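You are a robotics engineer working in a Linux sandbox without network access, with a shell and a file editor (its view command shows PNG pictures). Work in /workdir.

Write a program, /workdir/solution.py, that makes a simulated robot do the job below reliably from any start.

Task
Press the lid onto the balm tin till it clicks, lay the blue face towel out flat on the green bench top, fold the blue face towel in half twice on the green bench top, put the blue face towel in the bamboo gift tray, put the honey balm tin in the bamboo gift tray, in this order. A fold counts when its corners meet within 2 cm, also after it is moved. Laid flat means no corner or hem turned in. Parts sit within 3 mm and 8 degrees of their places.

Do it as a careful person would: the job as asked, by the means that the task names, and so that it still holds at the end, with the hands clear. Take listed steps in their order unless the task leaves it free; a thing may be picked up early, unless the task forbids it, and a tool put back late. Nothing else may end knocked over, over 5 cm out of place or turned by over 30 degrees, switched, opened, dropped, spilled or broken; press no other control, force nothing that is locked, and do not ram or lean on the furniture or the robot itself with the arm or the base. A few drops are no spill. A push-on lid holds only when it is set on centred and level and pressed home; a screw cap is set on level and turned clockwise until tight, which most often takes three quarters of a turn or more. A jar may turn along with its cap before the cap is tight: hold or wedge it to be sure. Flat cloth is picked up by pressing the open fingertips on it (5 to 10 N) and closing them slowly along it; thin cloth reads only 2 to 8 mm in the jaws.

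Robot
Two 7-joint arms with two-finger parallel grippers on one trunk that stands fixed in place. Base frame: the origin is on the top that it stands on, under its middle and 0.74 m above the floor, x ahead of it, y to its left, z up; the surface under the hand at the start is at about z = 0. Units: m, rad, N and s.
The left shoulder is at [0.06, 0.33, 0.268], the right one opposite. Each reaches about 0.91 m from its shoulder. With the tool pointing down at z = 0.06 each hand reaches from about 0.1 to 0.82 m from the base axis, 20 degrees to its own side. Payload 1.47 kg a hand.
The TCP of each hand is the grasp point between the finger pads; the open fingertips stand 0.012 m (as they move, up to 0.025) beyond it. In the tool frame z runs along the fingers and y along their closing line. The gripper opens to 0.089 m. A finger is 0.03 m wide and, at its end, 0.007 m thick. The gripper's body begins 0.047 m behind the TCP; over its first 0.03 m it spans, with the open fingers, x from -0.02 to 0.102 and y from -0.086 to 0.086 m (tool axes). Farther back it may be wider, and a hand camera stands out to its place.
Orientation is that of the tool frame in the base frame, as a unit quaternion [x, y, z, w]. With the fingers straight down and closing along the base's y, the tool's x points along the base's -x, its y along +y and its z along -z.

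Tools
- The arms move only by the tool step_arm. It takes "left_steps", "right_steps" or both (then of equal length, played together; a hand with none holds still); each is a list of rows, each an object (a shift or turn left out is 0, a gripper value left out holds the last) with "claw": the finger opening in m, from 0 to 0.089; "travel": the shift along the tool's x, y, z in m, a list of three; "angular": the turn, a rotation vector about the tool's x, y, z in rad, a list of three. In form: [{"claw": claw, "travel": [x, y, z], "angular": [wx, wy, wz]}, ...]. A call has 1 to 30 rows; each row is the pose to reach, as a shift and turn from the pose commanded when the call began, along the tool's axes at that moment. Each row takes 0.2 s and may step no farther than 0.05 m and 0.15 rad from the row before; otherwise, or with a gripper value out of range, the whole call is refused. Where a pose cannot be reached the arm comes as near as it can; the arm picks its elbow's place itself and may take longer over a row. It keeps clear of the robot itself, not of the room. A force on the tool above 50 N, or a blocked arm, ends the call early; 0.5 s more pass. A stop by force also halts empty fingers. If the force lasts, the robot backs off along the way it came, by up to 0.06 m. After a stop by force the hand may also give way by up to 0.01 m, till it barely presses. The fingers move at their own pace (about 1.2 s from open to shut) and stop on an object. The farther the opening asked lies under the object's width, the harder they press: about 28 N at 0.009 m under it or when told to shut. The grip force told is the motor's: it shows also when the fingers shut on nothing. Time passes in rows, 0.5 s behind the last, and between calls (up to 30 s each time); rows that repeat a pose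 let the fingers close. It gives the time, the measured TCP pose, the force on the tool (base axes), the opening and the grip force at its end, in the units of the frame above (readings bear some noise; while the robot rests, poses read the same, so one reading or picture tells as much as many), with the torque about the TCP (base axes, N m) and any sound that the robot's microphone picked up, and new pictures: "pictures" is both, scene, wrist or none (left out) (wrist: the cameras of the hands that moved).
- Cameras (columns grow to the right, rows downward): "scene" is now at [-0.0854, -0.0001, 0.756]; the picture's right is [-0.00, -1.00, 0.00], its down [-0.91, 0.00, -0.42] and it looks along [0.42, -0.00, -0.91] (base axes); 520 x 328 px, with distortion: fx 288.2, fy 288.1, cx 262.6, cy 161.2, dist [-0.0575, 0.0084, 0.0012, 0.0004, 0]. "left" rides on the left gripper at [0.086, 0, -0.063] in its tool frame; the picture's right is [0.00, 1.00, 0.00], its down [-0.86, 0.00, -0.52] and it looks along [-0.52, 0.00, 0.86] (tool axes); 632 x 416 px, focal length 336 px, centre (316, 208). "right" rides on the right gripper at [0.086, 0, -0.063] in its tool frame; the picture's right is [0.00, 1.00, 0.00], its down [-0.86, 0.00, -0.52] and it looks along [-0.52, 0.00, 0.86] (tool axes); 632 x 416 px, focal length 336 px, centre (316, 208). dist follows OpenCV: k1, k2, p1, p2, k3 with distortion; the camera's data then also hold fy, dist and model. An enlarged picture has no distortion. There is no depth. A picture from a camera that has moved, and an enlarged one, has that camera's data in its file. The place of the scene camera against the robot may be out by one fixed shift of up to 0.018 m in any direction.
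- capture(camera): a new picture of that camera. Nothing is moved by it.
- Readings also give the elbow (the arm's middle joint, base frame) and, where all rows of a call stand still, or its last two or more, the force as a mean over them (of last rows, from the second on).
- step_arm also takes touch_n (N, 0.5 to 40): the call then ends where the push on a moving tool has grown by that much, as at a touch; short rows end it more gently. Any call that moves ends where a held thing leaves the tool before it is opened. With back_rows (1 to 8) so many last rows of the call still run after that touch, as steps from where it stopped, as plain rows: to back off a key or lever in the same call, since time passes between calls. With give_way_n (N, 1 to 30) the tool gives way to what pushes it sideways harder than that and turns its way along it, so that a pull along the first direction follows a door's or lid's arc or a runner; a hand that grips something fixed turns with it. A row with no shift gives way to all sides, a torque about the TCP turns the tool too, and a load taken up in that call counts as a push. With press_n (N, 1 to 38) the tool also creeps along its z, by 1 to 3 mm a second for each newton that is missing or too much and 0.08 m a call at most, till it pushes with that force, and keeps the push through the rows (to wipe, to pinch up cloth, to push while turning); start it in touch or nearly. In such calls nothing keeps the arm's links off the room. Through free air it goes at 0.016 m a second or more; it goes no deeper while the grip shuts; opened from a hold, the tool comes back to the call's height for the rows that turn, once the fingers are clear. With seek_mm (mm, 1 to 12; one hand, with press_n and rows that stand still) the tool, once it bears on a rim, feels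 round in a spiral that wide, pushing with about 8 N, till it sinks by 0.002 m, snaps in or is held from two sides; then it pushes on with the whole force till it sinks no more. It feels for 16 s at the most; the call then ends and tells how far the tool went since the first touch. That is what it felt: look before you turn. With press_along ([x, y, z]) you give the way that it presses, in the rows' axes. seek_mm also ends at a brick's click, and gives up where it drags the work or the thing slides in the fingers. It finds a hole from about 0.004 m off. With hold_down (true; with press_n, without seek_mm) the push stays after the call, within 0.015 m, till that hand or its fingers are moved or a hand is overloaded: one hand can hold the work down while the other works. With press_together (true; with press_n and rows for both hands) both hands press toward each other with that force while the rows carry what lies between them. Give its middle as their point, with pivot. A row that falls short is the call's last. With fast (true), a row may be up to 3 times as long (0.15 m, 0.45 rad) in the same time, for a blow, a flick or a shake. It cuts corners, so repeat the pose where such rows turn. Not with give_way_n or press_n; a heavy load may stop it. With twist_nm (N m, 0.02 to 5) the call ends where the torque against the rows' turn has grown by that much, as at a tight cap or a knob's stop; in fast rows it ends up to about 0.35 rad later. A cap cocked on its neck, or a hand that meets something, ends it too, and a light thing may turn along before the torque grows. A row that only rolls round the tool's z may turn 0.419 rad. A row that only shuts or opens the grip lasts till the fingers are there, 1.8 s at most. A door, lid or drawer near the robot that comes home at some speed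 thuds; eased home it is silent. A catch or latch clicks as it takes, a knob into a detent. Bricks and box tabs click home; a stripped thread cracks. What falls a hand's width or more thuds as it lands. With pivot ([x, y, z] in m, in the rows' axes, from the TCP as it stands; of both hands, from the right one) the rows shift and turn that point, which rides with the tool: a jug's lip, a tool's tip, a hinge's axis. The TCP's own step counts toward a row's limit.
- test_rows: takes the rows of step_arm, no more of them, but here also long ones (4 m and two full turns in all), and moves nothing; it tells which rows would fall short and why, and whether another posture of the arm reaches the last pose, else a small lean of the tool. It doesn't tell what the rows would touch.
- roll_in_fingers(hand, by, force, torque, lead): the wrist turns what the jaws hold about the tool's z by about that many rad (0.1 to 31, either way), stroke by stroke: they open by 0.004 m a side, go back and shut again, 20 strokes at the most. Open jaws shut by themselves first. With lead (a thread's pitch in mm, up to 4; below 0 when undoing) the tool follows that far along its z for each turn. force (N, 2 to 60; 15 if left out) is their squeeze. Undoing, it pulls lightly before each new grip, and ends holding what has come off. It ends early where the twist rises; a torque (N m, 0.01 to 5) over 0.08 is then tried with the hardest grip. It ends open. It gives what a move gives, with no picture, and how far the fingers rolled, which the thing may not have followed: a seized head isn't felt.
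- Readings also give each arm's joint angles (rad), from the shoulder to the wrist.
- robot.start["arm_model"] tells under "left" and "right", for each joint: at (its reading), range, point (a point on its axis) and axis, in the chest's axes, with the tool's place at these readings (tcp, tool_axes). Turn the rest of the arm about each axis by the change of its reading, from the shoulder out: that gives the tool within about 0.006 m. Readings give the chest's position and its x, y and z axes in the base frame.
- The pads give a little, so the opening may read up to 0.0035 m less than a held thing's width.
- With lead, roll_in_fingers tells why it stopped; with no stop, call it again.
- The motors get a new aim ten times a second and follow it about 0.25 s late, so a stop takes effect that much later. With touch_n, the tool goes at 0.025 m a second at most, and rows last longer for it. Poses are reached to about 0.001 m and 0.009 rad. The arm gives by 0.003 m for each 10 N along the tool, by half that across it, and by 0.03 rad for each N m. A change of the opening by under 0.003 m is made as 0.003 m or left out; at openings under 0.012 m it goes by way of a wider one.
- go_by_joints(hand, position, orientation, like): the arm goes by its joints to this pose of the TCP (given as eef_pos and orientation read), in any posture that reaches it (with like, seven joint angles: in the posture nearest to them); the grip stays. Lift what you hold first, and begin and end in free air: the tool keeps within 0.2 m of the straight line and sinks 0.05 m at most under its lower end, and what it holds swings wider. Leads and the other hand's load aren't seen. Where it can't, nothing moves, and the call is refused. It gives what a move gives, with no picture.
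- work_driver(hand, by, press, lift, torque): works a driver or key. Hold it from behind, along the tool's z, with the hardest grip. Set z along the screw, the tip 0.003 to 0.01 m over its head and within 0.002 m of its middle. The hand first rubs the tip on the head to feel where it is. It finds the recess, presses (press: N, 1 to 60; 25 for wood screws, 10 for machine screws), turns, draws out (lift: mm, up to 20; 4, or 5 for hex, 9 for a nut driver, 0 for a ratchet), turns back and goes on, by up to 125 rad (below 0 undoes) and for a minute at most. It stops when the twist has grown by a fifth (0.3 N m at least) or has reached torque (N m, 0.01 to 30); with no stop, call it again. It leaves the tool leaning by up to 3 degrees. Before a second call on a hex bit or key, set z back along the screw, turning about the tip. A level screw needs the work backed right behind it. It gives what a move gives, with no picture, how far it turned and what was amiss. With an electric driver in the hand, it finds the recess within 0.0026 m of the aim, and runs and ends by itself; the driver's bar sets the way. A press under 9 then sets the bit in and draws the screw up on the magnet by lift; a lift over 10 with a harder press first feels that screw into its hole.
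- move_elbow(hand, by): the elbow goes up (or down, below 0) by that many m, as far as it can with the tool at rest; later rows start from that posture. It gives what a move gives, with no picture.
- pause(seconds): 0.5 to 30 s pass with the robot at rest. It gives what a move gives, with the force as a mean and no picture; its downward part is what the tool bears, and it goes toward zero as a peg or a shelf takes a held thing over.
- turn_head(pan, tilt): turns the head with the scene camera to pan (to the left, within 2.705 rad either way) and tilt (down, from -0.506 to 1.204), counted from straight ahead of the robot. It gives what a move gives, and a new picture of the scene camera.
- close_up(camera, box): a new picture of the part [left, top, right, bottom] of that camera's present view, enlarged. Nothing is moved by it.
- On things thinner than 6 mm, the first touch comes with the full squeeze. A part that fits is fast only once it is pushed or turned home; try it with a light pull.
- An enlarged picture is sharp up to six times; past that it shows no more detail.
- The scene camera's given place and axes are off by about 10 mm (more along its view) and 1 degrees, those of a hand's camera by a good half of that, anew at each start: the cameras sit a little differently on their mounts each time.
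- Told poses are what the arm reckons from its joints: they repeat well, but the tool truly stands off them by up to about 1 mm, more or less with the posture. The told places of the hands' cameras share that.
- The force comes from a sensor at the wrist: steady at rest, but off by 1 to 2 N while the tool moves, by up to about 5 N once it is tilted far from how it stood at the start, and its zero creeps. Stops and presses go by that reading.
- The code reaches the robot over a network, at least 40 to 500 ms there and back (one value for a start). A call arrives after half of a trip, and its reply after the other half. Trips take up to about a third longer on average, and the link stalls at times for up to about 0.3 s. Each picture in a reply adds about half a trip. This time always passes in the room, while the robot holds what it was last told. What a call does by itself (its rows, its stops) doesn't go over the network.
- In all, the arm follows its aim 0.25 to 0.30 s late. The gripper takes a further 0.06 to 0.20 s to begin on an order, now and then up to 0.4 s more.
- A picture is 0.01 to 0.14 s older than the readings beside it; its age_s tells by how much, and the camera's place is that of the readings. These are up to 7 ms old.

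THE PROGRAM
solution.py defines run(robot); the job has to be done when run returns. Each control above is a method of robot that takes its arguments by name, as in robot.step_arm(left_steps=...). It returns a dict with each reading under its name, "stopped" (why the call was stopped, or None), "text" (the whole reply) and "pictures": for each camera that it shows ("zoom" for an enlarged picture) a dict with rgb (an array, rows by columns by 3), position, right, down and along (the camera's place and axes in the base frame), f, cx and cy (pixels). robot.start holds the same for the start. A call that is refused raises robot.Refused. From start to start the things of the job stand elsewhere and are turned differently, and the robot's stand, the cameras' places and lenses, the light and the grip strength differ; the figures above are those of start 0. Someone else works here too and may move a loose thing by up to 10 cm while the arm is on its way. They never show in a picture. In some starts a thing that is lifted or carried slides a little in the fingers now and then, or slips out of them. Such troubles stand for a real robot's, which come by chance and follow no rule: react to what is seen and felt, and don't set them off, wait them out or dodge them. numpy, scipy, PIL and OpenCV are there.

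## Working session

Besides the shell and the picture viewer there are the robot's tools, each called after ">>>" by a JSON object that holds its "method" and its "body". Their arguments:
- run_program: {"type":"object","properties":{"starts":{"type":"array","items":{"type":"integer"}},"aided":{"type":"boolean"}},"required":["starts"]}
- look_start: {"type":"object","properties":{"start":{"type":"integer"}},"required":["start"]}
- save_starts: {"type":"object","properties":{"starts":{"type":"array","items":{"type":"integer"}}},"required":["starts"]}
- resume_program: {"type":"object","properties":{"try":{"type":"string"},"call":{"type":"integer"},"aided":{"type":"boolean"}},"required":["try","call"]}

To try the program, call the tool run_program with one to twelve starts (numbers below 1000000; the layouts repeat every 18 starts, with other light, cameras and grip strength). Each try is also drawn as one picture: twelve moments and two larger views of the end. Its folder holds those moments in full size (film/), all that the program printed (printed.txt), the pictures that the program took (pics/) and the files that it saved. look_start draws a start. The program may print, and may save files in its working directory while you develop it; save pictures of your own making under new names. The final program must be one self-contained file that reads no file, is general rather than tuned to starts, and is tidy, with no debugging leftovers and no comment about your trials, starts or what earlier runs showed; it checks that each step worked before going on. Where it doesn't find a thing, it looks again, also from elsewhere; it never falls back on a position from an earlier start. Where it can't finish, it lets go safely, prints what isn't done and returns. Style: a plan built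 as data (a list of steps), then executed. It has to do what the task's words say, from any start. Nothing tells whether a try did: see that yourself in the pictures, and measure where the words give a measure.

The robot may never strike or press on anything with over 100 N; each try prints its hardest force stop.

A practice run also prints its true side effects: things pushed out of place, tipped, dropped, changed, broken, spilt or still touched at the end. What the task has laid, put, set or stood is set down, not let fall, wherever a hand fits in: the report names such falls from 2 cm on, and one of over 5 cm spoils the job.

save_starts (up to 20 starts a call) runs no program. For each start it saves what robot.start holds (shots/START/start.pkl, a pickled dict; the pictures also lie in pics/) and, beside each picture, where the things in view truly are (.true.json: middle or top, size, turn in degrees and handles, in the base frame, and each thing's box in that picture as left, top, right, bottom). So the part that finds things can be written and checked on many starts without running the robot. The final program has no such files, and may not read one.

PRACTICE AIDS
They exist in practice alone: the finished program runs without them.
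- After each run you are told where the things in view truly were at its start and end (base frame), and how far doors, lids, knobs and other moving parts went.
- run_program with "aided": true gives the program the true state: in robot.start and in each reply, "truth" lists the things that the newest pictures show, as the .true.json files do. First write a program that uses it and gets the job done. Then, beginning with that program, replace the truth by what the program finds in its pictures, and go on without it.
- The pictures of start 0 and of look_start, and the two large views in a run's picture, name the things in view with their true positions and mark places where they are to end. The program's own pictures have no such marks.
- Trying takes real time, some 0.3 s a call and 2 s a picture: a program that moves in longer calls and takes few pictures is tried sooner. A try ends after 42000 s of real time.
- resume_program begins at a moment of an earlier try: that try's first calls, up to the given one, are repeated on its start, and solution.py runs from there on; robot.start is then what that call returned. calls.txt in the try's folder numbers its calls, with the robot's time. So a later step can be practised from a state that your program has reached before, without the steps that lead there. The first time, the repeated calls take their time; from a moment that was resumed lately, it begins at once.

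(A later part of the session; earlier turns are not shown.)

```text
truly, at the end (base frame, m): blue face towel middle [0.371, -0.201, 0.131], its own corners [[0.416, -0.146, 0.003], [0.32, -0.187, 0.058], [0.38, -0.221, 0.192], [0.365, -0.158, 0.038]], 11% lying open; green bench top top [0.315, 0.105, 0.0], turned -90.0 degrees; bamboo gift tray inside top [0.474, 0.399, 0.005], turned -8.0 degrees
d)']
  trouble: the right hand fell short
   [85] step_arm  ['right hand out of reach, approached as far as the arm can: row 1 (row 1: the arm would meet the other arm; short by 0.005 m and 0.0 rad)']
  trouble: step_arm was refused: row 1 steps farther than a row can; nothing moved
   [86] step_arm  ['left hand out of reach, approached as far as the arm can: row 1 (row 1: the arm would meet the other arm; short by 0.035 m and 0.0 rad)']
  trouble: the left hand fell short
lay the towel out flat
   [87] step_arm  ['left hand out of reach, approached as far as the arm can: row 1 (row 1: the arm would meet the other arm; short by 0.035 m and 0.0 rad)']
  trouble: the left hand fell short
   [88] step_arm  ['right hand out of reach, approached as far as the arm can: row 1 (row 1: the arm would meet the other arm; short by 0.029 m and 0.0 rad)']
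  trouble: the right hand fell short
   [89] step_arm  ['right hand out of reach, approached as far as the arm can: row 1 (row 1: the arm would meet the other arm; short by 0.005 m and 0.0 rad)']
  trouble: step_arm was refused: row 1 steps farther than a row can; nothing moved
   [90] step_arm  ['left hand out of reach, approached as far as the arm can: row 1 (row 1: the arm would meet the other arm; short by 0.035 m and 0.0 rad)']
  trouble: the left hand fell short
lay the towel out flat
   [91] step_arm  ['left hand out of reach, approached as far as the arm can: row 1 (row 1: the arm would meet the other arm; short by 0.035 m and 0.0 rad)']
  trouble: the left hand fell short
   [92] step_arm  ['right hand out of reach, approached as far as the arm can: row 1 (row 1: the arm would meet the other arm; short by 0.029 m and 0.0 rad)']
  trouble: the right hand fell short
   [93] step_arm  ['right hand out of reach, approached as far as the arm can: row 1 (row 1: the arm would meet the other arm; short by 0.005 m and 0.0 rad)']
  trouble: step_arm was refused: row 1 steps farther than a row can; nothing moved
   [94] step_arm  ['left hand out of reach, approached as far as the arm can: row 1 (row 1: the arm would meet the other arm; short by 0.035 m and 0.0 rad)']
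  trouble: the left hand fell short
   OWN end [[0.416, -0.146, 0.003], [0.32, -0.187, 0.058], [0.38, -0.221, 0.192], [0.365, -0.158, 0.038]] open 0.11 top 0.259 max h 104 3d 206
UNDONE ['lay the towel out flat', 'fold the towel in half', 'fold the towel in half again', 'put the towel in the tray', 'put the tin in the tray', 'take the hands clear'] real 350

start 41: the program ran to its end; ended at 595 s after 262 calls; force stops 0; side effects: none; picture: runs/039_start41/film.png
truly, at the start (base frame, m): balm tin lid middle [0.23, 0.472, 0.014], turned -87.0 degrees; blue face towel middle [0.325, -0.163, 0.02], its own corners [[0.272, -0.07, 0.012], [0.372, -0.077, 0.003], [0.352, -0.094, 0.022], [0.222, -0.278, 0.003]], 26% lying open; green bench top top [0.315, 0.105, 0.0], turned -90.0 degrees; bamboo gift tray inside top [0.457, 0.433, 0.005], turned 4.0 degrees; honey balm tin middle [0.293, 0.352, 0.022], turned 100.0 degrees
truly, at the end (base frame, m): balm tin lid middle [0.451, 0.556, 0.027], turned -19.0 degrees; blue face towel middle [0.466, 0.408, 0.017], its own corners [[0.516, 0.518, 0.008], [0.518, 0.522, 0.013], [0.513, 0.52, 0.02], [0.514, 0.508, 0.026]], 26% lying open; green bench top top [0.315, 0.105, 0.0], turned -90.0 degrees; bamboo gift tray inside top [0.457, 0.433, 0.005], turned 4.0 degrees; honey balm tin middle [0.451, 0.556, 0.018], turned 137.0 degrees; bamboo gift tray middle [0.457, 0.433, 0.014], turned 4.0 degrees; balm board middle [0.262, 0.405, 0.005], turned -90.0 degrees
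023], [0.568, -0.223, 0.016]] open 0.49 top 0.024 max h 390 3d 390
   sight right [0.637 0.163] -> [0.642 0.165] [173. -97.]
[223] t=517.4 real=1272  | r [ 0.593  0.088  0.041 -0.133  0.032  0.15 ] F[0.3, 0.3, -0.1] w=0.0068 g=21.8
   OWN sight [[0.639, 0.16, 0.007], [0.639, 0.159, 0.012], [0.625, 0.088, 0.058], [0.608, 0.082, 0.051]] open 0.28 top 0.067 max h 84 3d 95
[225] t=519.8 real=1286 releasing | r [ 0.604  0.133  0.033 -0.171  0.108  0.178] F[-19.9, -10.6, 3.5] w=0.0068 g=21.4
   OWN releasing [[0.638, 0.167, 0.005], [0.638, 0.167, 0.011], [0.634, 0.134, 0.051], [0.617, 0.126, 0.043]] open 0.26 top 0.058 max h 46 3d 60
[229] t=527.1 real=1301 lies_in 4 True quad [ 0.496  0.187  0.637  0.168  0.615 -0.034  0.465 -0.013] sides [0.142 0.204 0.151 0.203] stray 0.0027 spread 0.247
   OWN lies4 [[0.638, 0.167, 0.003], [0.639, 0.167, 0.009], [0.634, 0.166, 0.015], [0.626, 0.16, 0.023]] open 0.26 top 0.042 max h 15 3d 24
put the towel in the tray
   [230] go_by_joints  []
   sight left [0.637 0.168] -> [0.639 0.168] [172. -97.]
[235] t=540.6 real=1311  | l [ 0.567  0.179  0.08  -0.133  0.091 -0.264] F[0.3, -0.6, 0.2] w=0.0888 g=0.0
   OWN sight [[0.638, 0.167, 0.003], [0.639, 0.167, 0.009], [0.634, 0.166, 0.015], [0.626, 0.16, 0.023]] open 0.26 top 0.042 max h 15 3d 24
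   grips {'left': ([0.577, 0.157, 0.0, -0.131, 0.091, -0.263], 0.053000000000000005)}
[240] t=549.2 real=1348 pinched | l [ 0.579  0.155  0.01  -0.138  0.092 -0.274] F[-0.2, -3.5, 9.7] w=0.014 g=24.3
   OWN pinched [[0.627, 0.175, 0.008], [0.632, 0.177, 0.017], [0.63, 0.172, 0.033], [0.62, 0.152, 0.05]] open 0.24 top 0.05 max h 28 3d 48
[242] t=554.6 real=1378 releasing | l [ 0.464  0.477  0.024  0.073  0.149 -0.24 ] F[0.5, -1.4, 2.7] w=0.0124 g=19.8
   OWN releasing [[0.505, 0.508, 0.022], [0.51, 0.512, 0.03], [0.51, 0.506, 0.045], [0.505, 0.48, 0.063]] open 0.24 top 0.063 max h 32 3d 50
[246] t=561.5 real=1393 packed True
   OWN packed [[0.516, 0.518, 0.008], [0.518, 0.522, 0.013], [0.513, 0.52, 0.02], [0.514, 0.508, 0.026]] open 0.26 top 0.042 max h 15 3d 21
put the tin in the tray
[250] t=570.2 real=1400 sight lid [0.275 0.577 0.023] [-0.002  0.037]
      balm tin lid [0.275, 0.58, 0.022] tilt 0
[259] t=591.0 real=1420 sight lid [0.45  0.556 0.03 ] [ 0.019 -0.011]
      balm tin lid [0.451, 0.556, 0.027] tilt 0
take the hands clear
   OWN end [[0.516, 0.518, 0.008], [0.518, 0.522, 0.013], [0.513, 0.52, 0.02], [0.514, 0.508, 0.026]] open 0.26 top 0.042 max h 15 3d 21
UNDONE [] real 1422

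start 42: the program ran to its end; ended at 420 s after 204 calls; force stops 2, the hardest at 63 N; side effects: none; picture: runs/039_start42/film.png
truly, at the start (base frame, m): balm tin lid middle [0.065, 0.177, 0.006], turned -65.0 degrees; blue face towel middle [0.399, -0.428, 0.021], its own corners [[0.403, -0.318, 0.02], [0.484, -0.372, 0.003], [0.468, -0.394, 0.016], [0.244, -0.464, 0.003]], 27% lying open; green bench top top [0.314, -0.195, 0.0], turned -90.0 degrees; bamboo gift tray inside top [0.475, 0.096, 0.005], turned -4.0 degrees; honey balm tin middle [0.29, -0.011, 0.021], turned -138.0 degrees; bamboo gift tray middle [0.475, 0.096, 0.014], turned -4.0 degrees; balm board middle [0.241, 0.071, 0.005], turned -78.0 degrees
truly, at the end (base frame, m): balm tin lid middle [0.486, 0.21, 0.027], turned -80.0 degrees; blue face towel middle [0.476, 0.045, 0.018], its own corners [[0.545, 0.148, 0.015], [0.544, 0.146, 0.008], [0.529, 0.147, 0.026], [0.531, 0.151, 0.019]], 26% lying open; green bench top top [0.314, -0.195, 0.0], turned -90.0 degrees; bamboo gift tray inside top [0.475, 0.096, 0.005], turned -4.0 degrees; honey balm tin middle [0.486, 0.21, 0.018], turned -160.0 degrees
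012], [0.592, -0.551, 0.023]] open 0.5 top 0.025 max h 394 3d 394
   sight right [ 0.57  -0.163] -> [ 0.565 -0.148] [-177.  -64.]
[167] t=355.4 real=717  | r [ 0.541 -0.243  0.043  0.042  0.001  0.156] F[-0.2, -0.2, -0.1] w=0.0056 g=17.8
   OWN sight [[0.571, -0.159, 0.024], [0.578, -0.162, 0.003], [0.558, -0.244, 0.05], [0.571, -0.238, 0.057]] open 0.3 top 0.061 max h 86 3d 97
[169] t=357.5 real=727 releasing | r [ 0.536 -0.185  0.031  0.044  0.009  0.158] F[0.0, -0.4, 0.0] w=0.0056 g=18.3
   OWN releasing [[0.573, -0.15, 0.015], [0.575, -0.154, 0.003], [0.553, -0.186, 0.038], [0.565, -0.181, 0.046]] open 0.26 top 0.05 max h 41 3d 52
[173] t=362.5 real=740 lies_in 4 True quad [ 0.429 -0.163  0.57  -0.154  0.584 -0.359  0.436 -0.374] sides [0.141 0.206 0.149 0.211] stray 0.0026 spread 0.250
   OWN lies4 [[0.574, -0.15, 0.012], [0.576, -0.154, 0.003], [0.557, -0.164, 0.023], [0.56, -0.152, 0.015]] open 0.26 top 0.046 max h 22 3d 29
put the towel in the tray
   sight left [ 0.57  -0.154] -> [ 0.577 -0.15 ] [-176.  -86.]
[178] t=372.4 real=748  | l [ 0.511 -0.155  0.083  0.06   0.018 -0.248] F[-0.1, -0.6, 0.1] w=0.0884 g=0.1
   OWN sight [[0.574, -0.15, 0.012], [0.576, -0.154, 0.003], [0.557, -0.164, 0.023], [0.56, -0.152, 0.015]] open 0.26 top 0.046 max h 22 3d 29
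   grips {'left': ([0.518, -0.173, 0.0, 0.062, 0.015, -0.249], 0.053000000000000005)}
[183] t=379.8 real=787 pinched | l [ 0.52  -0.172  0.014  0.065  0.024 -0.256] F[1.8, -2.4, 9.3] w=0.0092 g=23.4
   OWN pinched [[0.572, -0.151, 0.018], [0.572, -0.152, 0.008], [0.555, -0.17, 0.033], [0.559, -0.159, 0.028]] open 0.25 top 0.044 max h 25 3d 35
[185] t=384.2 real=817 releasing | l [ 0.491  0.138  0.022 -0.044 -0.016 -0.259] F[-0.4, -2.2, 3.4] w=0.0076 g=20.1
   OWN releasing [[0.548, 0.148, 0.022], [0.547, 0.148, 0.008], [0.525, 0.135, 0.042], [0.532, 0.145, 0.037]] open 0.25 top 0.051 max h 26 3d 43
[189] t=389.3 real=830 packed True
   OWN packed [[0.545, 0.148, 0.015], [0.544, 0.146, 0.008], [0.529, 0.147, 0.026], [0.531, 0.151, 0.019]] open 0.26 top 0.05 max h 16 3d 23
put the tin in the tray
[193] t=395.8 real=836 sight lid [0.345 0.338 0.031] [ 0.042 -0.011]
      balm tin lid [0.343, 0.337, 0.022] tilt 0
[202] t=415.7 real=858 sight lid [0.488 0.209 0.034] [ 0.012 -0.01 ]
      balm tin lid [0.486, 0.21, 0.027] tilt 0
take the hands clear
   OWN end [[0.545, 0.148, 0.015], [0.544, 0.146, 0.008], [0.529, 0.147, 0.026], [0.531, 0.151, 0.019]] open 0.26 top 0.05 max h 16 3d 23
UNDONE [] real 861

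start 44: the program ran to its end; ended at 371 s after 171 calls; force stops 0; side effects: face towel is still touched; picture: runs/039_start44/film.png
truly, at the start (base frame, m): balm tin lid middle [-0.006, 0.209, 0.006], turned 130.0 degrees; blue face towel middle [0.296, -0.32, 0.021], its own corners [[0.267, -0.212, 0.003], [0.364, -0.243, 0.003], [0.333, -0.261, 0.011], [0.166, -0.358, 0.014]], 26% lying open; green bench top top [0.215, -0.095, 0.0], turned -90.0 degrees; bamboo gift tray inside top [0.373, 0.223, 0.005], turned -2.0 degrees; honey balm tin middle [0.194, 0.184, 0.022], turned -73.0 degrees; bamboo gift tray middle [0.373, 0.223, 0.014], turned -2.0 degrees; balm board middle [0.157, 0.2, 0.005], turned -90.0 degrees
truly, at the end (base frame, m): balm tin lid middle [0.196, 0.045, 0.022], turned -174.0 degrees; blue face towel middle [0.281, -0.467, 0.151], its own corners [[0.306, -0.449, 0.006], [0.2, -0.447, 0.087], [0.275, -0.444, 0.255], [0.355, -0.504, 0.128]], 10% lying open; green bench top top [0.215, -0.095, 0.0], turned -90.0 degrees
398, -0.358, 0.012], [0.345, -0.278, 0.004], [0.381, -0.382, 0.022]] open 0.17 top 0.096 max h 152 3d 152
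   grips {'right': ([0.395, -0.432, 0.0, -1.646, -0.0, -0.0], 0.065)}
[140] t=301.8 real=715 pinched | r [ 0.395 -0.432  0.006 -1.647 -0.003  0.003] F[-1.8, -0.2, 7.4] w=0.0109 g=21.3
   OWN pinched [[0.343, -0.434, 0.008], [0.404, -0.355, 0.015], [0.345, -0.278, 0.004], [0.39, -0.39, 0.02]] open 0.17 top 0.091 max h 156 3d 156
  trouble: the towel's trailing tip is not in sight
[151] t=332.5 real=851 lies_in 1 False quad [ 0.269 -0.239  0.535 -0.362  0.315 -0.426  0.167 -0.416] sides [0.293 0.228 0.148 0.205] stray 0.0896 spread 0.263
   OWN lies1 [[0.358, -0.413, 0.003], [0.291, -0.34, 0.007], [0.24, -0.292, 0.013], [0.394, -0.363, 0.028]] open 0.26 top 0.071 max h 170 3d 170
lay the towel out flat
   sight right [ 0.247 -0.268] -> [ 0.246 -0.248] [-103.   -1.]
[153] t=336.2 real=854  | r [ 0.275 -0.29   0.085 -0.654  0.002 -0.001] F[-0.3, 0.0, 0.0] w=0.089 g=0.0
   OWN sight [[0.358, -0.413, 0.003], [0.291, -0.34, 0.007], [0.24, -0.292, 0.013], [0.394, -0.363, 0.028]] open 0.26 top 0.071 max h 170 3d 170
   grips {'right': ([0.267, -0.276, 0.0, -0.914, 0.0, -0.0], 0.08)}
   [154] go_by_joints  []
[159] t=348.3 real=884 pinched | r [ 0.269 -0.275  0.004 -0.92   0.001 -0.007] F[-0.6, -0.4, 8.1] w=0.0077 g=19.7
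   OWN pinched [[0.358, -0.413, 0.003], [0.305, -0.337, 0.006], [0.266, -0.276, 0.012], [0.392, -0.363, 0.029]] open 0.22 top 0.069 max h 165 3d 165
  trouble: the towel's corner is not where it showed
   [166] step_arm  ['right hand out of reach, approached as far as the arm can: row 2 (row 2: the arm would meet the other arm; short by 0.014 m and 0.0 rad)']
  trouble: the right hand fell short
   [167] step_arm  ['right hand out of reach, approached as far as the arm can: row 1 (row 1: the arm would meet the other arm; short by 0.005 m and 0.0 rad)']
  trouble: step_arm was refused: row 1 steps farther than a row can; nothing moved
   [168] step_arm  ['left hand out of reach, approached as far as the arm can: row 1 (row 1: the arm would meet the other arm; short by 0.041 m and 0.0 rad)']
  trouble: the left hand fell short
   OWN end [[0.306, -0.449, 0.006], [0.202, -0.444, 0.087], [0.275, -0.444, 0.255], [0.355, -0.507, 0.129]] open 0.1 top 0.283 max h 165 3d 251
UNDONE ['lay the towel out flat', 'fold the towel in half', 'fold the towel in half again', 'put the towel in the tray', 'put the tin in the tray', 'take the hands clear'] real 1001

start 45: the program ran to its end; ended at 452 s after 212 calls; force stops 1, the hardest at 61 N; side effects: none; picture: runs/039_start45/film.png
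truly, at the start (base frame, m): balm tin lid middle [0.227, 0.445, 0.006], turned 51.0 degrees; blue face towel middle [0.317, -0.307, 0.021], its own corners [[0.266, -0.216, 0.025], [0.366, -0.219, 0.003], [0.339, -0.244, 0.011], [0.2, -0.409, 0.004]], 27% lying open; green bench top top [0.314, 0.005, 0.0], turned -90.0 degrees; bamboo gift tray inside top [0.447, 0.288, 0.005], turned -5.0 degrees; honey balm tin middle [0.188, 0.271, 0.022], turned 55.0 degrees; bamboo gift tray middle [0.447, 0.288, 0.014], turned -5.0 degrees; balm board middle [0.229, 0.293, 0.005], turned -101.0 degrees
truly, at the end (base frame, m): balm tin lid middle [0.314, 0.521, 0.022], turned -15.0 degrees; blue face towel middle [0.456, 0.233, 0.022], its own corners [[0.503, 0.345, 0.026], [0.516, 0.361, 0.008], [0.506, 0.363, 0.008], [0.472, 0.154, 0.007]], 25% lying open; green bench top top [0.314, 0.005, 0.0], turned -90.0 degrees; bamboo gift tray inside top [0.447, 0.288, 0.005], turned -5.0 degrees; honey balm tin middle [0.314, 0.521, 0.013], turned 100.0 degrees; bamboo gift tray middle [0.447, 0.288, 0.014], turned -5.0 degrees; balm board middle [0.231, 0.298, 0.005], turned -101.0 degrees
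26], [0.516, 0.361, 0.009], [0.506, 0.363, 0.008], [0.474, 0.152, 0.007]] open 0.25 top 0.057 max h 213 3d 213
[193] t=417.6 real=1096 lies_in 4 False quad [0.409 0.34  0.529 0.361 0.533 0.113 0.39  0.152] sides [0.122 0.248 0.148 0.189] stray 0.0148 spread 0.233
   OWN lies4 [[0.502, 0.346, 0.026], [0.516, 0.361, 0.009], [0.506, 0.363, 0.008], [0.474, 0.152, 0.007]] open 0.25 top 0.057 max h 213 3d 213
[195] t=420.6 real=1098 lies_in 2 False quad [0.408 0.341 0.53  0.364 0.533 0.112 0.388 0.152] sides [0.125 0.253 0.15  0.19 ] stray 0.0147 spread 0.239
   OWN lies2 [[0.502, 0.346, 0.026], [0.516, 0.361, 0.009], [0.506, 0.363, 0.008], [0.474, 0.152, 0.007]] open 0.25 top 0.057 max h 213 3d 213
[197] t=423.6 real=1101 lies_in 1 False quad [0.407 0.342 0.53  0.365 0.533 0.111 0.388 0.151] sides [0.124 0.253 0.151 0.192] stray 0.0148 spread 0.242
   OWN lies1 [[0.502, 0.346, 0.026], [0.516, 0.361, 0.009], [0.506, 0.363, 0.008], [0.474, 0.152, 0.007]] open 0.25 top 0.057 max h 213 3d 213
lay the towel out flat
   sight right [0.526 0.114] -> [0.533 0.107] [ 89. 175.]
[199] t=429.2 real=1105  | r [0.492 0.165 0.085 2.186 0.003 0.001] F[1.0, 0.0, -0.4] w=0.0888 g=0.1
   OWN sight [[0.502, 0.346, 0.026], [0.516, 0.361, 0.009], [0.506, 0.363, 0.008], [0.474, 0.152, 0.007]] open 0.25 top 0.057 max h 213 3d 213
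   grips {'right': ([0.493, 0.152, 0.0, 2.305, -0.0, 0.0], 0.03)}
[204] t=440.7 real=1172 pinched | r [0.494 0.152 0.021 2.304 0.002 0.005] F[1.0, -1.1, 4.7] w=0.0036 g=2.3
   OWN pinched [[0.503, 0.345, 0.026], [0.516, 0.361, 0.008], [0.506, 0.363, 0.008], [0.475, 0.155, 0.006]] open 0.24 top 0.059 max h 210 3d 210
   [205] step_arm stopped in row 4 (right hand): the held thing left the tool; the commanded pose is now the measured one []
  trouble: stopped in row 4 (right hand): the held thing left the tool; the commanded pose is now the measured one
[209] t=450.8 real=1187 lies_in 1 False quad [0.404 0.341 0.53  0.367 0.531 0.115 0.39  0.149] sides [0.128 0.251 0.145 0.192] stray 0.0156 spread 0.241
   OWN lies1 [[0.503, 0.345, 0.026], [0.516, 0.361, 0.008], [0.506, 0.363, 0.008], [0.472, 0.154, 0.007]] open 0.25 top 0.057 max h 212 3d 212
   OWN end [[0.503, 0.345, 0.026], [0.516, 0.361, 0.008], [0.506, 0.363, 0.008], [0.472, 0.154, 0.007]] open 0.25 top 0.057 max h 212 3d 212
UNDONE ['lay the towel out flat', 'fold the towel in half', 'fold the towel in half again', 'put the towel in the tray', 'put the tin in the tray', 'take the hands clear'] real 1187

start 46: the program ran to its end; ended at 335 s after 172 calls; force stops 0; side effects: none; picture: runs/039_start46/film.png
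truly, at the start (base frame, m): balm tin lid middle [0.165, 0.496, 0.006], turned 64.0 degrees; blue face towel middle [0.418, -0.145, 0.021], its own corners [[0.37, -0.051, 0.015], [0.466, -0.057, 0.003], [0.456, -0.074, 0.013], [0.312, -0.262, 0.003]], 26% lying open; green bench top top [0.315, 0.105, 0.0], turned -90.0 degrees; bamboo gift tray inside top [0.457, 0.434, 0.005], turned -1.0 degrees; honey balm tin middle [0.298, 0.31, 0.021], turned 8.0 degrees
truly, at the end (base frame, m): balm tin lid middle [0.456, 0.546, 0.027], turned 43.0 degrees; blue face towel middle [0.463, 0.387, 0.018], its own corners [[0.523, 0.488, 0.008], [0.522, 0.495, 0.014], [0.525, 0.495, 0.019], [0.531, 0.473, 0.026]], 27% lying open; green bench top top [0.315, 0.105, 0.0], turned -90.0 degrees; bamboo gift tray inside top [0.457, 0.434, 0.005], turned -1.0 degrees; honey balm tin middle [0.456, 0.546, 0.018], turned -163.0 degrees; bamboo gift tray middle [0.457, 0.434, 0.014], turned -1.0 degrees; balm board middle [0.257, 0.4, 0.005], turned -90.0 degrees
, [0.582, 0.184, 0.015], [0.61, -0.206, 0.024], [0.605, -0.211, 0.017]] open 0.5 top 0.024 max h 396 3d 396
   sight right [0.579 0.18 ] -> [0.584 0.193] [-172.  -83.]
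[135] t=274.4 real=624  | r [0.554 0.098 0.043 0.036 0.079 0.158] F[-0.1, 0.1, -0.6] w=0.0048 g=28.1
   OWN sight [[0.585, 0.181, 0.008], [0.582, 0.184, 0.015], [0.582, 0.1, 0.061], [0.576, 0.096, 0.054]] open 0.29 top 0.061 max h 88 3d 97
[137] t=276.4 real=633 releasing | r [0.558 0.152 0.032 0.034 0.079 0.164] F[0.3, 0.1, 0.1] w=0.0048 g=28.5
   OWN releasing [[0.584, 0.185, 0.007], [0.58, 0.188, 0.014], [0.586, 0.153, 0.05], [0.58, 0.15, 0.044]] open 0.27 top 0.05 max h 38 3d 54
[141] t=281.5 real=645 lies_in 4 True quad [ 0.439  0.176  0.591  0.187  0.601 -0.022  0.45  -0.029] sides [0.152 0.209 0.152 0.206] stray 0.0084 spread 0.259
   OWN lies4 [[0.584, 0.184, 0.004], [0.581, 0.188, 0.01], [0.584, 0.187, 0.016], [0.585, 0.171, 0.023]] open 0.27 top 0.047 max h 17 3d 23
put the towel in the tray
   sight left [0.591 0.187] -> [0.585 0.192] [-176.  -81.]
[146] t=291.6 real=653  | l [ 0.531  0.185  0.081  0.072  0.015 -0.248] F[0.1, -0.5, -0.4] w=0.0885 g=0.1
   OWN sight [[0.584, 0.184, 0.004], [0.581, 0.188, 0.01], [0.584, 0.187, 0.016], [0.585, 0.171, 0.023]] open 0.27 top 0.047 max h 17 3d 23
   grips {'left': ([0.527, 0.168, 0.0, 0.075, 0.019, -0.248], 0.053000000000000005)}
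[151] t=298.8 real=688 pinched | l [ 0.529  0.169  0.013  0.073  0.027 -0.25 ] F[0.1, -1.4, 8.8] w=0.0081 g=19.9
   OWN pinched [[0.582, 0.188, 0.005], [0.578, 0.188, 0.018], [0.583, 0.186, 0.023], [0.587, 0.173, 0.024]] open 0.25 top 0.047 max h 17 3d 25
[153] t=303.3 real=717 releasing | l [ 0.468  0.481  0.023  0.022  0.005 -0.249] F[-0.1, -1.3, 1.6] w=0.0067 g=16.9
   OWN releasing [[0.522, 0.49, 0.008], [0.518, 0.497, 0.02], [0.523, 0.496, 0.025], [0.532, 0.477, 0.026]] open 0.26 top 0.052 max h 24 3d 25
[157] t=308.4 real=732 packed True
   OWN packed [[0.523, 0.488, 0.008], [0.522, 0.495, 0.014], [0.525, 0.495, 0.019], [0.531, 0.473, 0.026]] open 0.27 top 0.051 max h 24 3d 27
put the tin in the tray
[161] t=314.9 real=737 sight lid [0.271 0.56  0.03 ] [ 0.003 -0.031]
      balm tin lid [0.271, 0.559, 0.022] tilt 0
[170] t=332.3 real=755 sight lid [0.456 0.547 0.035] [-0.011 -0.029]
      balm tin lid [0.456, 0.546, 0.027] tilt 0
take the hands clear
   OWN end [[0.523, 0.488, 0.008], [0.522, 0.495, 0.014], [0.525, 0.495, 0.019], [0.531, 0.473, 0.026]] open 0.27 top 0.051 max h 24 3d 27
UNDONE [] real 757

start 48: the program ran to its end; ended at 347 s after 179 calls; force stops 0; side effects: none; picture: runs/039_start48/film.png
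truly, at the start (base frame, m): balm tin lid middle [0.12, 0.561, 0.006], turned 43.0 degrees; blue face towel middle [0.375, -0.255, 0.02], its own corners [[0.374, -0.146, 0.01], [0.455, -0.2, 0.003], [0.439, -0.216, 0.016], [0.223, -0.299, 0.004]], 27% lying open; green bench top top [0.264, 0.105, 0.0], turned -90.0 degrees; bamboo gift tray inside top [0.427, 0.402, 0.005], turned -7.0 degrees; honey balm tin middle [0.205, 0.326, 0.022], turned 46.0 degrees; balm board middle [0.207, 0.4, 0.005], turned -90.0 degrees
truly, at the end (base frame, m): balm tin lid middle [0.445, 0.528, 0.027], turned -35.0 degrees; blue face towel middle [0.426, 0.378, 0.018], its own corners [[0.489, 0.461, 0.008], [0.491, 0.485, 0.008], [0.503, 0.481, 0.013], [0.498, 0.481, 0.024]], 26% lying open; green bench top top [0.264, 0.105, 0.0], turned -90.0 degrees; bamboo gift tray inside top [0.427, 0.402, 0.005], turned -7.0 degrees; honey balm tin middle [0.445, 0.528, 0.018], turned 53.0 degrees; bamboo gift tray middle [0.427, 0.402, 0.014], turned -7.0 degrees; balm board middle [0.207, 0.4, 0.005], turned -90.0 degrees
 -0.246, 0.025], [0.551, -0.257, 0.003]] open 0.49 top 0.029 max h 399 3d 399
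   sight right [0.544 0.145] -> [0.548 0.147] [-174.  -86.]
[141] t=282.6 real=592  | r [0.514 0.064 0.043 0.036 0.051 0.151] F[-0.5, -0.1, -0.1] w=0.0068 g=23.2
   OWN sight [[0.546, 0.135, 0.007], [0.548, 0.14, 0.013], [0.551, 0.07, 0.062], [0.538, 0.056, 0.037]] open 0.28 top 0.074 max h 85 3d 88
[143] t=284.4 real=600 releasing | r [0.519 0.108 0.032 0.044 0.046 0.165] F[-0.3, 0.0, 0.2] w=0.0068 g=23.5
   OWN releasing [[0.544, 0.143, 0.005], [0.545, 0.149, 0.011], [0.557, 0.115, 0.051], [0.544, 0.101, 0.027]] open 0.26 top 0.066 max h 48 3d 55
[147] t=289.7 real=612 lies_in 4 True quad [ 0.4    0.139  0.554  0.15   0.56  -0.056  0.411 -0.063] sides [0.154 0.206 0.149 0.202] stray 0.0025 spread 0.255
   OWN lies4 [[0.545, 0.143, 0.003], [0.546, 0.148, 0.008], [0.555, 0.149, 0.013], [0.546, 0.147, 0.024]] open 0.26 top 0.037 max h 12 3d 21
put the towel in the tray
   [148] go_by_joints  []
   sight left [0.554 0.15 ] -> [0.557 0.15 ] [-176.  -91.]
[153] t=302.0 real=622  | l [ 0.495  0.146  0.083  0.073  0.019 -0.25 ] F[0.5, 0.0, 0.2] w=0.0889 g=0.1
   OWN sight [[0.545, 0.143, 0.003], [0.546, 0.148, 0.008], [0.555, 0.149, 0.013], [0.546, 0.147, 0.024]] open 0.26 top 0.037 max h 12 3d 21
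   grips {'left': ([0.499, 0.126, 0.0, 0.071, 0.016, -0.249], 0.053000000000000005)}
[158] t=309.3 real=652 pinched | l [ 0.501  0.124  0.01   0.067  0.027 -0.26 ] F[-1.1, -3.7, 10.9] w=0.0117 g=25.9
   OWN pinched [[0.534, 0.15, 0.005], [0.533, 0.153, 0.013], [0.545, 0.157, 0.036], [0.539, 0.134, 0.052]] open 0.24 top 0.052 max h 24 3d 50
[160] t=314.1 real=681 releasing | l [ 0.448  0.447  0.024 -0.103 -0.029 -0.251] F[0.1, -0.6, 1.9] w=0.0099 g=22.4
   OWN releasing [[0.488, 0.46, 0.013], [0.485, 0.468, 0.027], [0.499, 0.466, 0.05], [0.488, 0.45, 0.064]] open 0.24 top 0.064 max h 19 3d 52
[164] t=319.0 real=696 packed True
   OWN packed [[0.489, 0.461, 0.008], [0.491, 0.485, 0.008], [0.503, 0.481, 0.013], [0.498, 0.481, 0.024]] open 0.26 top 0.039 max h 24 3d 27
put the tin in the tray
[168] t=326.6 real=702 sight lid [0.234 0.555 0.03 ] [0.005 0.018]
      balm tin lid [0.234, 0.555, 0.022] tilt 0
[177] t=344.3 real=721 sight lid [0.446 0.528 0.034] [-0.004 -0.031]
      balm tin lid [0.445, 0.528, 0.027] tilt 0
take the hands clear
   OWN end [[0.489, 0.461, 0.008], [0.491, 0.485, 0.008], [0.503, 0.481, 0.013], [0.498, 0.481, 0.024]] open 0.26 top 0.039 max h 24 3d 27
UNDONE [] real 723

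start 49: the program ran to its end; ended at 475 s after 234 calls; force stops 0; side effects: none; picture: runs/039_start49/film.png
truly, at the start (base frame, m): balm tin lid middle [0.139, 0.221, 0.006], turned -169.0 degrees; blue face towel middle [0.412, -0.351, 0.021], its own corners [[0.415, -0.245, 0.018], [0.496, -0.298, 0.003], [0.472, -0.309, 0.01], [0.261, -0.392, 0.003]], 26% lying open; green bench top top [0.315, -0.095, 0.0], turned -90.0 degrees; bamboo gift tray inside top [0.448, 0.195, 0.005], turned 0.0 degrees; honey balm tin middle [0.226, 0.119, 0.022], turned 172.0 degrees; bamboo gift tray middle [0.448, 0.195, 0.014], turned 0.0 degrees
truly, at the end (base frame, m): balm tin lid middle [0.482, 0.441, 0.022], turned -100.0 degrees; blue face towel middle [0.443, 0.153, 0.019], its own corners [[0.511, 0.26, 0.015], [0.439, 0.073, 0.007], [0.491, 0.276, 0.019], [0.495, 0.275, 0.008]], 28% lying open; green bench top top [0.315, -0.095, 0.0], turned -90.0 degrees; bamboo gift tray inside top [0.448, 0.195, 0.005], turned 0.0 degrees; honey balm tin middle [0.482, 0.441, 0.013], turned -46.0 degrees; bamboo gift tray middle [0.448, 0.195, 0.014], turned 0.0 degrees; balm board middle [0.26, 0.198, 0.005], turned -90.0 degrees
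 0.0119 spread 0.247
   OWN lies4 [[0.579, -0.06, 0.019], [0.581, -0.061, 0.003], [0.554, -0.054, 0.021], [0.564, -0.052, 0.012]] open 0.26 top 0.046 max h 28 3d 33
put the towel in the tray
   sight left [ 0.581 -0.05 ] -> [ 0.583 -0.056] [176. -86.]
[215] t=443.4 real=1054  | l [ 0.521 -0.057  0.082  0.123  0.033 -0.247] F[0.1, -0.3, -0.3] w=0.0887 g=0.1
   OWN sight [[0.579, -0.06, 0.019], [0.581, -0.061, 0.003], [0.554, -0.054, 0.021], [0.564, -0.052, 0.012]] open 0.26 top 0.046 max h 28 3d 33
   grips {'left': ([0.522, -0.071, 0.0, 0.129, 0.031, -0.242], 0.053000000000000005)}
[220] t=451.3 real=1090 pinched | l [ 0.523 -0.073  0.014  0.125  0.038 -0.255] F[0.8, -4.2, 10.5] w=0.0087 g=24.1
   OWN pinched [[0.57, -0.051, 0.024], [0.577, -0.051, 0.003], [0.551, -0.064, 0.043], [0.558, -0.059, 0.017]] open 0.25 top 0.044 max h 29 3d 49
[222] t=456.0 real=1121 releasing | l [ 0.456  0.245  0.023  0.107  0.027 -0.243] F[0.6, -1.3, 0.6] w=0.0081 g=22.3
   OWN releasing [[0.505, 0.258, 0.029], [0.439, 0.073, 0.007], [0.484, 0.253, 0.052], [0.491, 0.257, 0.024]] open 0.23 top 0.055 max h 196 3d 198
[226] t=461.6 real=1140 packed False
   OWN packed [[0.511, 0.26, 0.015], [0.439, 0.073, 0.007], [0.491, 0.276, 0.019], [0.495, 0.275, 0.008]] open 0.28 top 0.038 max h 210 3d 210
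[229] t=469.1 real=1146 lies_in 4 False quad [0.359 0.262 0.509 0.275 0.528 0.043 0.379 0.059] sides [0.151 0.233 0.151 0.204] stray 0.0143 spread 0.269
   OWN lies4 [[0.511, 0.26, 0.015], [0.439, 0.073, 0.007], [0.491, 0.276, 0.019], [0.495, 0.275, 0.008]] open 0.28 top 0.038 max h 210 3d 210
[231] t=471.9 real=1149 lies_in 2 False quad [0.357 0.265 0.51  0.276 0.529 0.041 0.378 0.059] sides [0.153 0.236 0.153 0.207] stray 0.0151 spread 0.276
   OWN lies2 [[0.511, 0.26, 0.015], [0.439, 0.073, 0.007], [0.491, 0.276, 0.019], [0.495, 0.275, 0.008]] open 0.28 top 0.038 max h 210 3d 210
[233] t=474.7 real=1151 lies_in 1 False quad [0.356 0.266 0.51  0.277 0.529 0.04  0.377 0.058] sides [0.154 0.237 0.153 0.209] stray 0.0148 spread 0.280
   OWN lies1 [[0.511, 0.26, 0.015], [0.439, 0.073, 0.007], [0.491, 0.276, 0.019], [0.495, 0.275, 0.008]] open 0.28 top 0.038 max h 210 3d 210
   OWN end [[0.511, 0.26, 0.015], [0.439, 0.073, 0.007], [0.491, 0.276, 0.019], [0.495, 0.275, 0.008]] open 0.28 top 0.038 max h 210 3d 210
UNDONE ['lay the towel out flat', 'fold the towel in half', 'fold the towel in half again', 'put the towel in the tray', 'put the tin in the tray', 'take the hands clear'] real 1151

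start 50: the program ran to its end; ended at 124 s after 64 calls; force stops 0; side effects: none; picture: runs/039_start50/film.png
truly, at the start (base frame, m): balm tin lid middle [0.228, 0.438, 0.013], turned 104.0 degrees; blue face towel middle [0.334, -0.19, 0.02], its own corners [[0.341, -0.083, 0.013], [0.421, -0.135, 0.003], [0.396, -0.147, 0.009], [0.185, -0.214, 0.004]], 26% lying open; green bench top top [0.264, 0.055, 0.0], turned -90.0 degrees; bamboo gift tray inside top [0.401, 0.386, 0.005], turned -2.0 degrees; honey balm tin middle [0.24, 0.268, 0.022], turned 95.0 degrees; bamboo gift tray middle [0.401, 0.386, 0.014], turned -2.0 degrees; balm board middle [0.207, 0.35, 0.005], turned -90.0 degrees
truly, at the end (base frame, m): balm tin lid middle [0.02, 0.477, 0.024], turned 139.0 degrees; blue face towel middle [0.334, -0.19, 0.02], its own corners [[0.341, -0.083, 0.013], [0.421, -0.135, 0.003], [0.396, -0.147, 0.009], [0.185, -0.214, 0.004]], 26% lying open; green bench top top [0.264, 0.055, 0.0], turned -90.0 degrees; bamboo gift tray inside top [0.401, 0.386, 0.005], turned -2.0 degrees; honey balm tin middle [0.02, 0.478, 0.013], turned -115.0 degrees; balm board middle [0.207, 0.35, 0.005], turned -90.0 degrees; bamboo gift tray middle [0.401, 0.386, 0.014], turned -2.0 degrees
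e arm would meet the robot's body; short by 0.0 m and 0.122 rad)"]
[25] t=55.2 real=47 sight tin [0.018 0.474 0.02 ] [-0.015  0.007]
      honey balm tin [0.018, 0.477, 0.013] tilt 0
set the lid on the tin
[27] t=58.5 real=50 sight lid [0.228 0.441 0.019] [-0.061 -0.193]
      balm tin lid [0.228, 0.438, 0.013] tilt 15
   [41] step_arm stopped in row 6 (left hand): the force on the tool changed by as much as was asked; the commanded pose now lies on the  ['left hand out of reach, approached as far as the arm can: row 5 (row 5: joint 2, 4 at its end (1 is at the shoulder); short by 0.004 m and 0.0 rad)']
   [42] step_arm  ["left hand out of reach, approached as far as the arm can: row 1 (row 1: the arm would meet the robot's body; short by 0.0 m and 0.0 rad)"]
[45] t=93.0 real=83 sight lid [0.02  0.479 0.03 ] [0.001 0.006]
      balm tin lid [0.02, 0.477, 0.024] tilt 0
press the lid till it clicks
[47] t=96.3 real=88 sight lid [0.02  0.48  0.031] [0.    0.014]
      balm tin lid [0.02, 0.477, 0.024] tilt 0
   [49] step_arm  ['left hand out of reach, approached as far as the arm can: row 1 (row 1: joint 2, 4 at its end (1 is at the shoulder); short by 0.01 m and 0.0 rad)']
   [50] step_arm  ['left hand out of reach, approached as far as the arm can: row 4 (row 4: joint 2, 4 at its end (1 is at the shoulder); short by 0.004 m and 0.0 rad)']
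  trouble: the left hand fell short
[54] t=108.2 real=98 sight lid [0.02  0.48  0.032] [0.002 0.026]
      balm tin lid [0.02, 0.477, 0.024] tilt 0
press the lid till it clicks
[56] t=111.5 real=100 sight lid [0.02  0.479 0.031] [-0.004  0.006]
      balm tin lid [0.02, 0.477, 0.024] tilt 0
   [58] step_arm  ['left hand out of reach, approached as far as the arm can: row 1 (row 1: joint 2, 4 at its end (1 is at the shoulder); short by 0.011 m and 0.0 rad)']
   [59] step_arm  ['left hand out of reach, approached as far as the arm can: row 4 (row 4: joint 2, 4 at its end (1 is at the shoulder); short by 0.004 m and 0.0 rad)']
  trouble: the left hand fell short
[63] t=123.2 real=110 sight lid [0.02  0.48  0.031] [-0.006  0.017]
      balm tin lid [0.02, 0.477, 0.024] tilt 0
   OWN end [[0.341, -0.083, 0.013], [0.421, -0.135, 0.003], [0.396, -0.147, 0.009], [0.185, -0.214, 0.004]] open 0.26 top 0.06 max h 249 3d 249
UNDONE ['press the lid till it clicks', 'lay the towel out flat', 'fold the towel in half', 'fold the towel in half again', 'put the towel in the tray', 'put the tin in the tray', 'take the hands clear'] real 111
```

```bash
cd /workdir && for s in 38 39; do echo "=== $s"; awk '/lay the towel out flat/{f=1} f' runs/039_start$s/printed.txt | grep -v "^   OWN sight" | sed "s/'hardest press of base, trunk or arm so far: [0-9]* N'//" | grep -v "step_arm  \[\]" | cut -c1-250 | head -48; done
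```

```text
=== 38
lay the towel out flat
   sight right [ 0.187 -0.329] -> [ 0.185 -0.33 ] [-60.  37.]
[66] t=129.6 real=117  | r [ 0.237 -0.339  0.084 -0.179 -0.168  0.029] F[-0.1, -0.2, 0.0] w=0.0889 g=0.1
   grips {'right': ([0.219, -0.337, 0.0, -0.2, -0.172, 0.035], 0.08)}
   [68] step_arm stopped in row 2 (right hand): the arm was blocked (forearm on something outside); the commanded pose is now the measure ['the right forearm leant on something, up to 100 N', ]
  trouble: stopped in row 2 (right hand): the arm was blocked (forearm on something outside); the commanded pose is now the measured one
   [69] step_arm stopped in row 3 (right hand): the arm was blocked (forearm on something outside); the commanded pose is now the measure ['the right forearm leant on something, up to 49 N', ]
  trouble: stopped in row 3 (right hand): the arm was blocked (forearm on something outside); the commanded pose is now the measured one
   [70] go_by_joints  []
[72] t=143.0 real=130 lies_in 1 False quad [ 0.314 -0.154  0.48  -0.309  0.352 -0.39   0.209 -0.36 ] sides [0.227 0.151 0.147 0.231] stray 0.0380 spread 0.276
   OWN lies1 [[0.335, -0.178, 0.015], [0.415, -0.23, 0.003], [0.403, -0.247, 0.022], [0.181, -0.332, 0.004]] open 0.27 top 0.06 max h 255 3d 255
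lay the towel out flat
   sight right [ 0.468 -0.313] -> [ 0.454 -0.315] [ 124. -125.]
[74] t=147.3 real=134  | r [ 0.433 -0.313  0.085 -0.01  -0.004 -0.002] F[-0.1, -0.3, -0.4] w=0.0889 g=0.0
   grips {'right': ([0.419, -0.315, 0.0, -0.006, 0.0, -0.0], 0.08)}
   [76] step_arm stopped in row 7 (right hand): the force on the tool changed by as much as was asked; the commanded pose now lies on the []
[79] t=156.2 real=168 pinched | r [ 0.421 -0.314  0.004 -0.004  0.004 -0.   ] F[0.1, -0.8, 8.3] w=0.0171 g=27.0
   OWN pinched [[0.335, -0.178, 0.015], [0.415, -0.23, 0.003], [0.408, -0.285, 0.003], [0.189, -0.349, 0.007]] open 0.24 top 0.052 max h 255 3d 255
  trouble: the towel's corner is not where it showed
   [86] step_arm  ['right hand out of reach, approached as far as the arm can: row 2 (row 2: the arm would meet the other arm; short by 0.012 m and 0.0 rad)', ]
  trouble: the right hand fell short
   [87] step_arm stopped in row 1 (right hand): the arm was blocked (forearm on something outside); the commanded pose is now the measure ['the right forearm leant on something, up to 171 N', ]
  trouble: stopped in row 1 (right hand): the arm was blocked (forearm on something outside); the commanded pose is now the measured one
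   [89] go_by_joints  []
[91] t=189.8 real=351 lies_in 1 False quad [ 0.247 -0.224  0.404 -0.168  0.493 -0.249  0.39  -0.374] sides [0.166 0.12  0.163 0.207] stray 0.0273 spread 0.204
   OWN lies1 [[0.417, -0.172, 0.005], [0.333, -0.266, 0.012], [0.431, -0.302, 0.023], [0.316, -0.178, 0.004]] open 0.21 top 0.069 max h 169 3d 170
lay the towel out flat
  trouble: the towel's corner is not where it showed
[97] t=197.7 real=358 lies_in 1 False quad [ 0.248 -0.224  0.404 -0.168  0.492 -0.248  0.387 -0.376] sides [0.166 0.12  0.165 0.206] stray 0.0268 spread 0.206
   OWN lies1 [[0.417, -0.172, 0.005], [0.333, -0.266, 0.012], [0.431, -0.302, 0.023], [0.316, -0.178, 0.004]] open 0.21 top 0.069 max h 169 3d 170
lay the towel out flat
   sight right [ 0.49  -0.253] -> [ 0.488 -0.257] [ 124. -132.]
[99] t=201.9 real=362  | r [ 0.455 -0.252  0.085 -0.038  0.002 -0.004] F[-0.1, -0.3, -0.4] w=0.0889 g=0.0
   grips {'right': ([0.453, -0.254, 0.0, -0.067, 0.0, -0.0], 0.08)}
   [101] step_arm stopped in row 7 (right hand): the force on the tool changed by as much as was asked; the commanded pose now lies on the []
[104] t=211.1 real=394 pinched | r [ 0.455 -0.253  0.003 -0.064  0.006  0.004] F[-0.3, 1.5, 7.5] w=0.0073 g=18.2
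   OWN pinched [[0.435, -0.2, 0.003], [0.332, -0.281, 0.013], [0.437, -0.289, 0.021], [0.316, -0.178, 0.005]] open 0.18 top 0.07 max h 164 3d 165
   sight left [ 0.445 -0.166] -> [ 0.435 -0.161] [-143.  -66.]
[110] t=229.0 real=482  | l [ 0.429 -0.197  0.085 -2.048 -0.001 -0.003] F[0.1, 0.7, -0.1] w=0.0889 g=0.0
   grips {'left': ([0.426, -0.194, 0.0, -1.831, -0.0, -0.0], 0.08)}
   [112] step_arm stopped in row 7 (left hand): the force on the tool changed by as much as was asked; the commanded pose now lies on the  []
[115] t=238.2 real=531 pinched | l [ 0.427 -0.196  0.    -1.829  0.001 -0.002] F[-1.7, 1.5, 6.9] w=0.0073 g=22.0
   OWN pinched [[0.372, -0.304, 0.187], [0.336, -0.306, 0.134], [0.407, -0.22, 0.011], [0.309, -0.259, 0.004]] open 0.12 top 0.277 max h 112 3d 199
  trouble: the left hand fell short
   [117] step_arm stopped in row 12 (left hand): the force on the tool passed its limit at 52 N (the readings are from after the stop) (ha []
  trouble: stopped in row 12 (left hand): the force on the tool passed its limit at 52 N (the readings are from after the stop) (hand on the other arm); the commanded pose is now the measured one
   [118] step_arm stopped in row 6 (left hand): the force on the tool changed by as much as was asked; the commanded pose now lies on the  []
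   [120] step_arm stopped in row 6 (right hand): the force on the tool changed by as much as was asked (hand on the other arm); the comman []
=== 39
lay the towel out flat
   sight right [ 0.305 -0.25 ] -> [ 0.301 -0.243] [-30.   8.]
[71] t=140.8 real=124  | r [ 0.339 -0.256  0.085 -0.11  -0.002 -0.006] F[0.0, 0.2, 0.1] w=0.0889 g=0.1
   grips {'right': ([0.335, -0.249, 0.0, -0.188, 0.0, -0.0], 0.065)}
[76] t=152.9 real=175 pinched | r [ 0.337 -0.248  0.003 -0.186  0.004  0.002] F[0.3, 1.7, 7.2] w=0.0068 g=15.1
   OWN pinched [[0.368, -0.078, 0.004], [0.47, -0.101, 0.003], [0.469, -0.121, 0.003], [0.303, -0.247, 0.004]] open 0.27 top 0.052 max h 222 3d 222
   sight left [ 0.383 -0.008] -> [ 0.382 -0.009] [-126.  -35.]
[82] t=169.3 real=250  | l [ 0.389 -0.042  0.085 -1.421  0.    -0.   ] F[-0.1, 0.0, -0.1] w=0.0889 g=0.1
   grips {'left': ([0.387, -0.044, 0.0, -1.407, 0.0, -0.0], 0.08)}
[87] t=181.9 real=316 pinched | l [ 0.388 -0.045  0.003 -1.408  0.    -0.   ] F[-2.0, 0.5, 6.6] w=0.0065 g=9.0
   OWN pinched [[0.426, -0.153, 0.003], [0.382, -0.021, 0.03], [0.346, -0.305, 0.104], [0.386, -0.292, 0.246]] open 0.2 top 0.281 max h 286 3d 347
   [91] go_by_joints  []
[93] t=198.5 real=408 releasing | l [ 0.561  0.157  0.013 -1.577  0.003 -0.   ] F[-0.5, -1.5, -0.1] w=0.0065 g=8.4 | r [ 0.56  -0.31   0.014  1.568 -0.001 -0.004] F[0.0, 1.9, -0.2] w=0.0065 g=14.2
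   OWN releasing [[0.377, -0.011, 0.006], [0.559, 0.182, 0.04], [0.433, -0.159, 0.003], [0.564, -0.34, 0.014]] open 0.45 top 0.053 max h 522 3d 523
   [97] go_by_joints  []
[99] t=212.8 real=429 lies_in 1 False quad [ 0.407  0.014  0.63   0.182  0.609 -0.381  0.449 -0.16 ] sides [0.279 0.563 0.273 0.179] stray 0.0406 spread 0.595
   OWN lies1 [[0.371, -0.019, 0.007], [0.596, 0.156, 0.003], [0.422, -0.165, 0.003], [0.594, -0.357, 0.003]] open 0.59 top 0.026 max h 513 3d 513
lay the towel out flat
   hem [0.6   0.158] [ 0.427 -0.164] 0.365 edge 0.013
   hem [ 0.376 -0.019] [ 0.601 -0.357] 0.406 edge 0.020
   sight left [ 0.376 -0.019] -> [ 0.37  -0.018] [-53.  36.]
[101] t=218.0 real=433  | l [ 0.391 -0.031  0.085 -0.986  0.061  0.051] F[-0.6, 0.0, 0.3] w=0.0884 g=0.1
   sight right [ 0.601 -0.357] -> [ 0.594 -0.356] [ 53. 140.]
[102] t=218.0 real=434  | r [ 0.588 -0.339  0.085  2.158  0.07   0.046] F[0.0, 0.1, -0.2] w=0.0889 g=0.0
   grips {'left': ([0.392, -0.027, 0.0, -0.987, 0.069, 0.053], 0.038), 'right': ([0.586, -0.334, 0.0, 2.154, 0.07, 0.045], 0.038)}
[107] t=226.2 real=461 pinched | l [ 0.395 -0.027  0.003 -0.982  0.075  0.051] F[1.5, 1.4, 7.6] w=0.0052 g=17.4 | r [ 0.589 -0.333  0.005  2.155  0.078  0.044] F[2.2, 0.7, 6.6] w=0.0109 g=26.9
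   OWN pinched [[0.385, -0.014, 0.003], [0.594, 0.156, 0.003], [0.42, -0.163, 0.004], [0.596, -0.353, 0.004]] open 0.58 top 0.024 max h 509 3d 509
   [108] step_arm stopped in row 8 (right hand): the arm was blocked (forearm on something outside); the commanded pose is now the measure ['the right forearm leant on something, up to 82 N', ]
  trouble: stopped in row 8 (right hand): the arm was blocked (forearm on something outside); the commanded pose is now the measured one
  trouble: go_by_joints was refused: it found no way there; nothing moved
   [109] step_arm stopped in row 30 (left hand): the force on the tool changed by as much as was asked; the commanded pose now lies on the ['the right forearm leant on something, up to 20 N', ]
   [110] step_arm  ['the right forearm leant on something, up to 22 N', ]
  trouble: go_by_joints was refused: it found no way there; nothing moved
   [111] step_arm  ['the right forearm leant on something, up to 26 N', ]
  trouble: go_by_joints was refused: it found no way there; nothing moved
lay the towel out flat
  trouble: go_by_joints was refused: it found no way there; nothing moved
  trouble: go_by_joints was refused: it found no way there; nothing moved
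  trouble: go_by_joints was refused: it found no way there; nothing moved
  trouble: go_by_joints was refused: it found no way there; nothing moved
lay the towel out flat
  trouble: go_by_joints was refused: it found no way there; nothing moved
  trouble: go_by_joints was refused: it found no way there; nothing moved
  trouble: go_by_joints was refused: it found no way there; nothing moved
  trouble: go_by_joints was refused: it found no way there; nothing moved
lay the towel out flat
  trouble: go_by_joints was refused: it found no way there; nothing moved
  trouble: go_by_joints was refused: it found no way there; nothing moved
```

```bash
cd /workdir && ls runs/039_start38/pics | grep png | tail -22 | tr '\n' ' '; ls runs/039_start38/film runs/039_start39/film | tr '\n' ' '; grep -l "forearm\|other arm\|elbow" runs/039_*/printed.txt; grep -h "go_by_joints" runs/039_start39/calls.txt
```

```text
079_left.png 083_right.png 086_right.png 093_right.png 096_right.png 102_scene.png 107_left.png 109_left.png 117_right.png 119_right.png 124_right.png 126_right.png 132_scene.png 137_left.png 139_left.png 145_scene.png 156_right.png 159_right.png 164_scene.png 169_left.png 177_right.png 178_scene.png runs/039_start38/film: 00_0s.png 01_29s.png 02_49s.png 03_73s.png 04_93s.png 05_116s.png 06_138s.png 07_165s.png 08_195s.png 09_236s.png 10_268s.png 11_306s.png  runs/039_start39/film: 00_0s.png 01_16s.png 02_42s.png 03_60s.png 04_79s.png 05_96s.png 06_125s.png 07_153s.png 08_171s.png 09_192s.png 10_226s.png 11_245s.png runs/039_start36/printed.txt
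runs/039_start38/printed.txt
runs/039_start39/printed.txt
runs/039_start40/printed.txt
runs/039_start41/printed.txt
runs/039_start44/printed.txt
runs/039_start45/printed.txt
1 1.5 s go_by_joints
91 194.7 s go_by_joints
97 209.1 s go_by_joints
```

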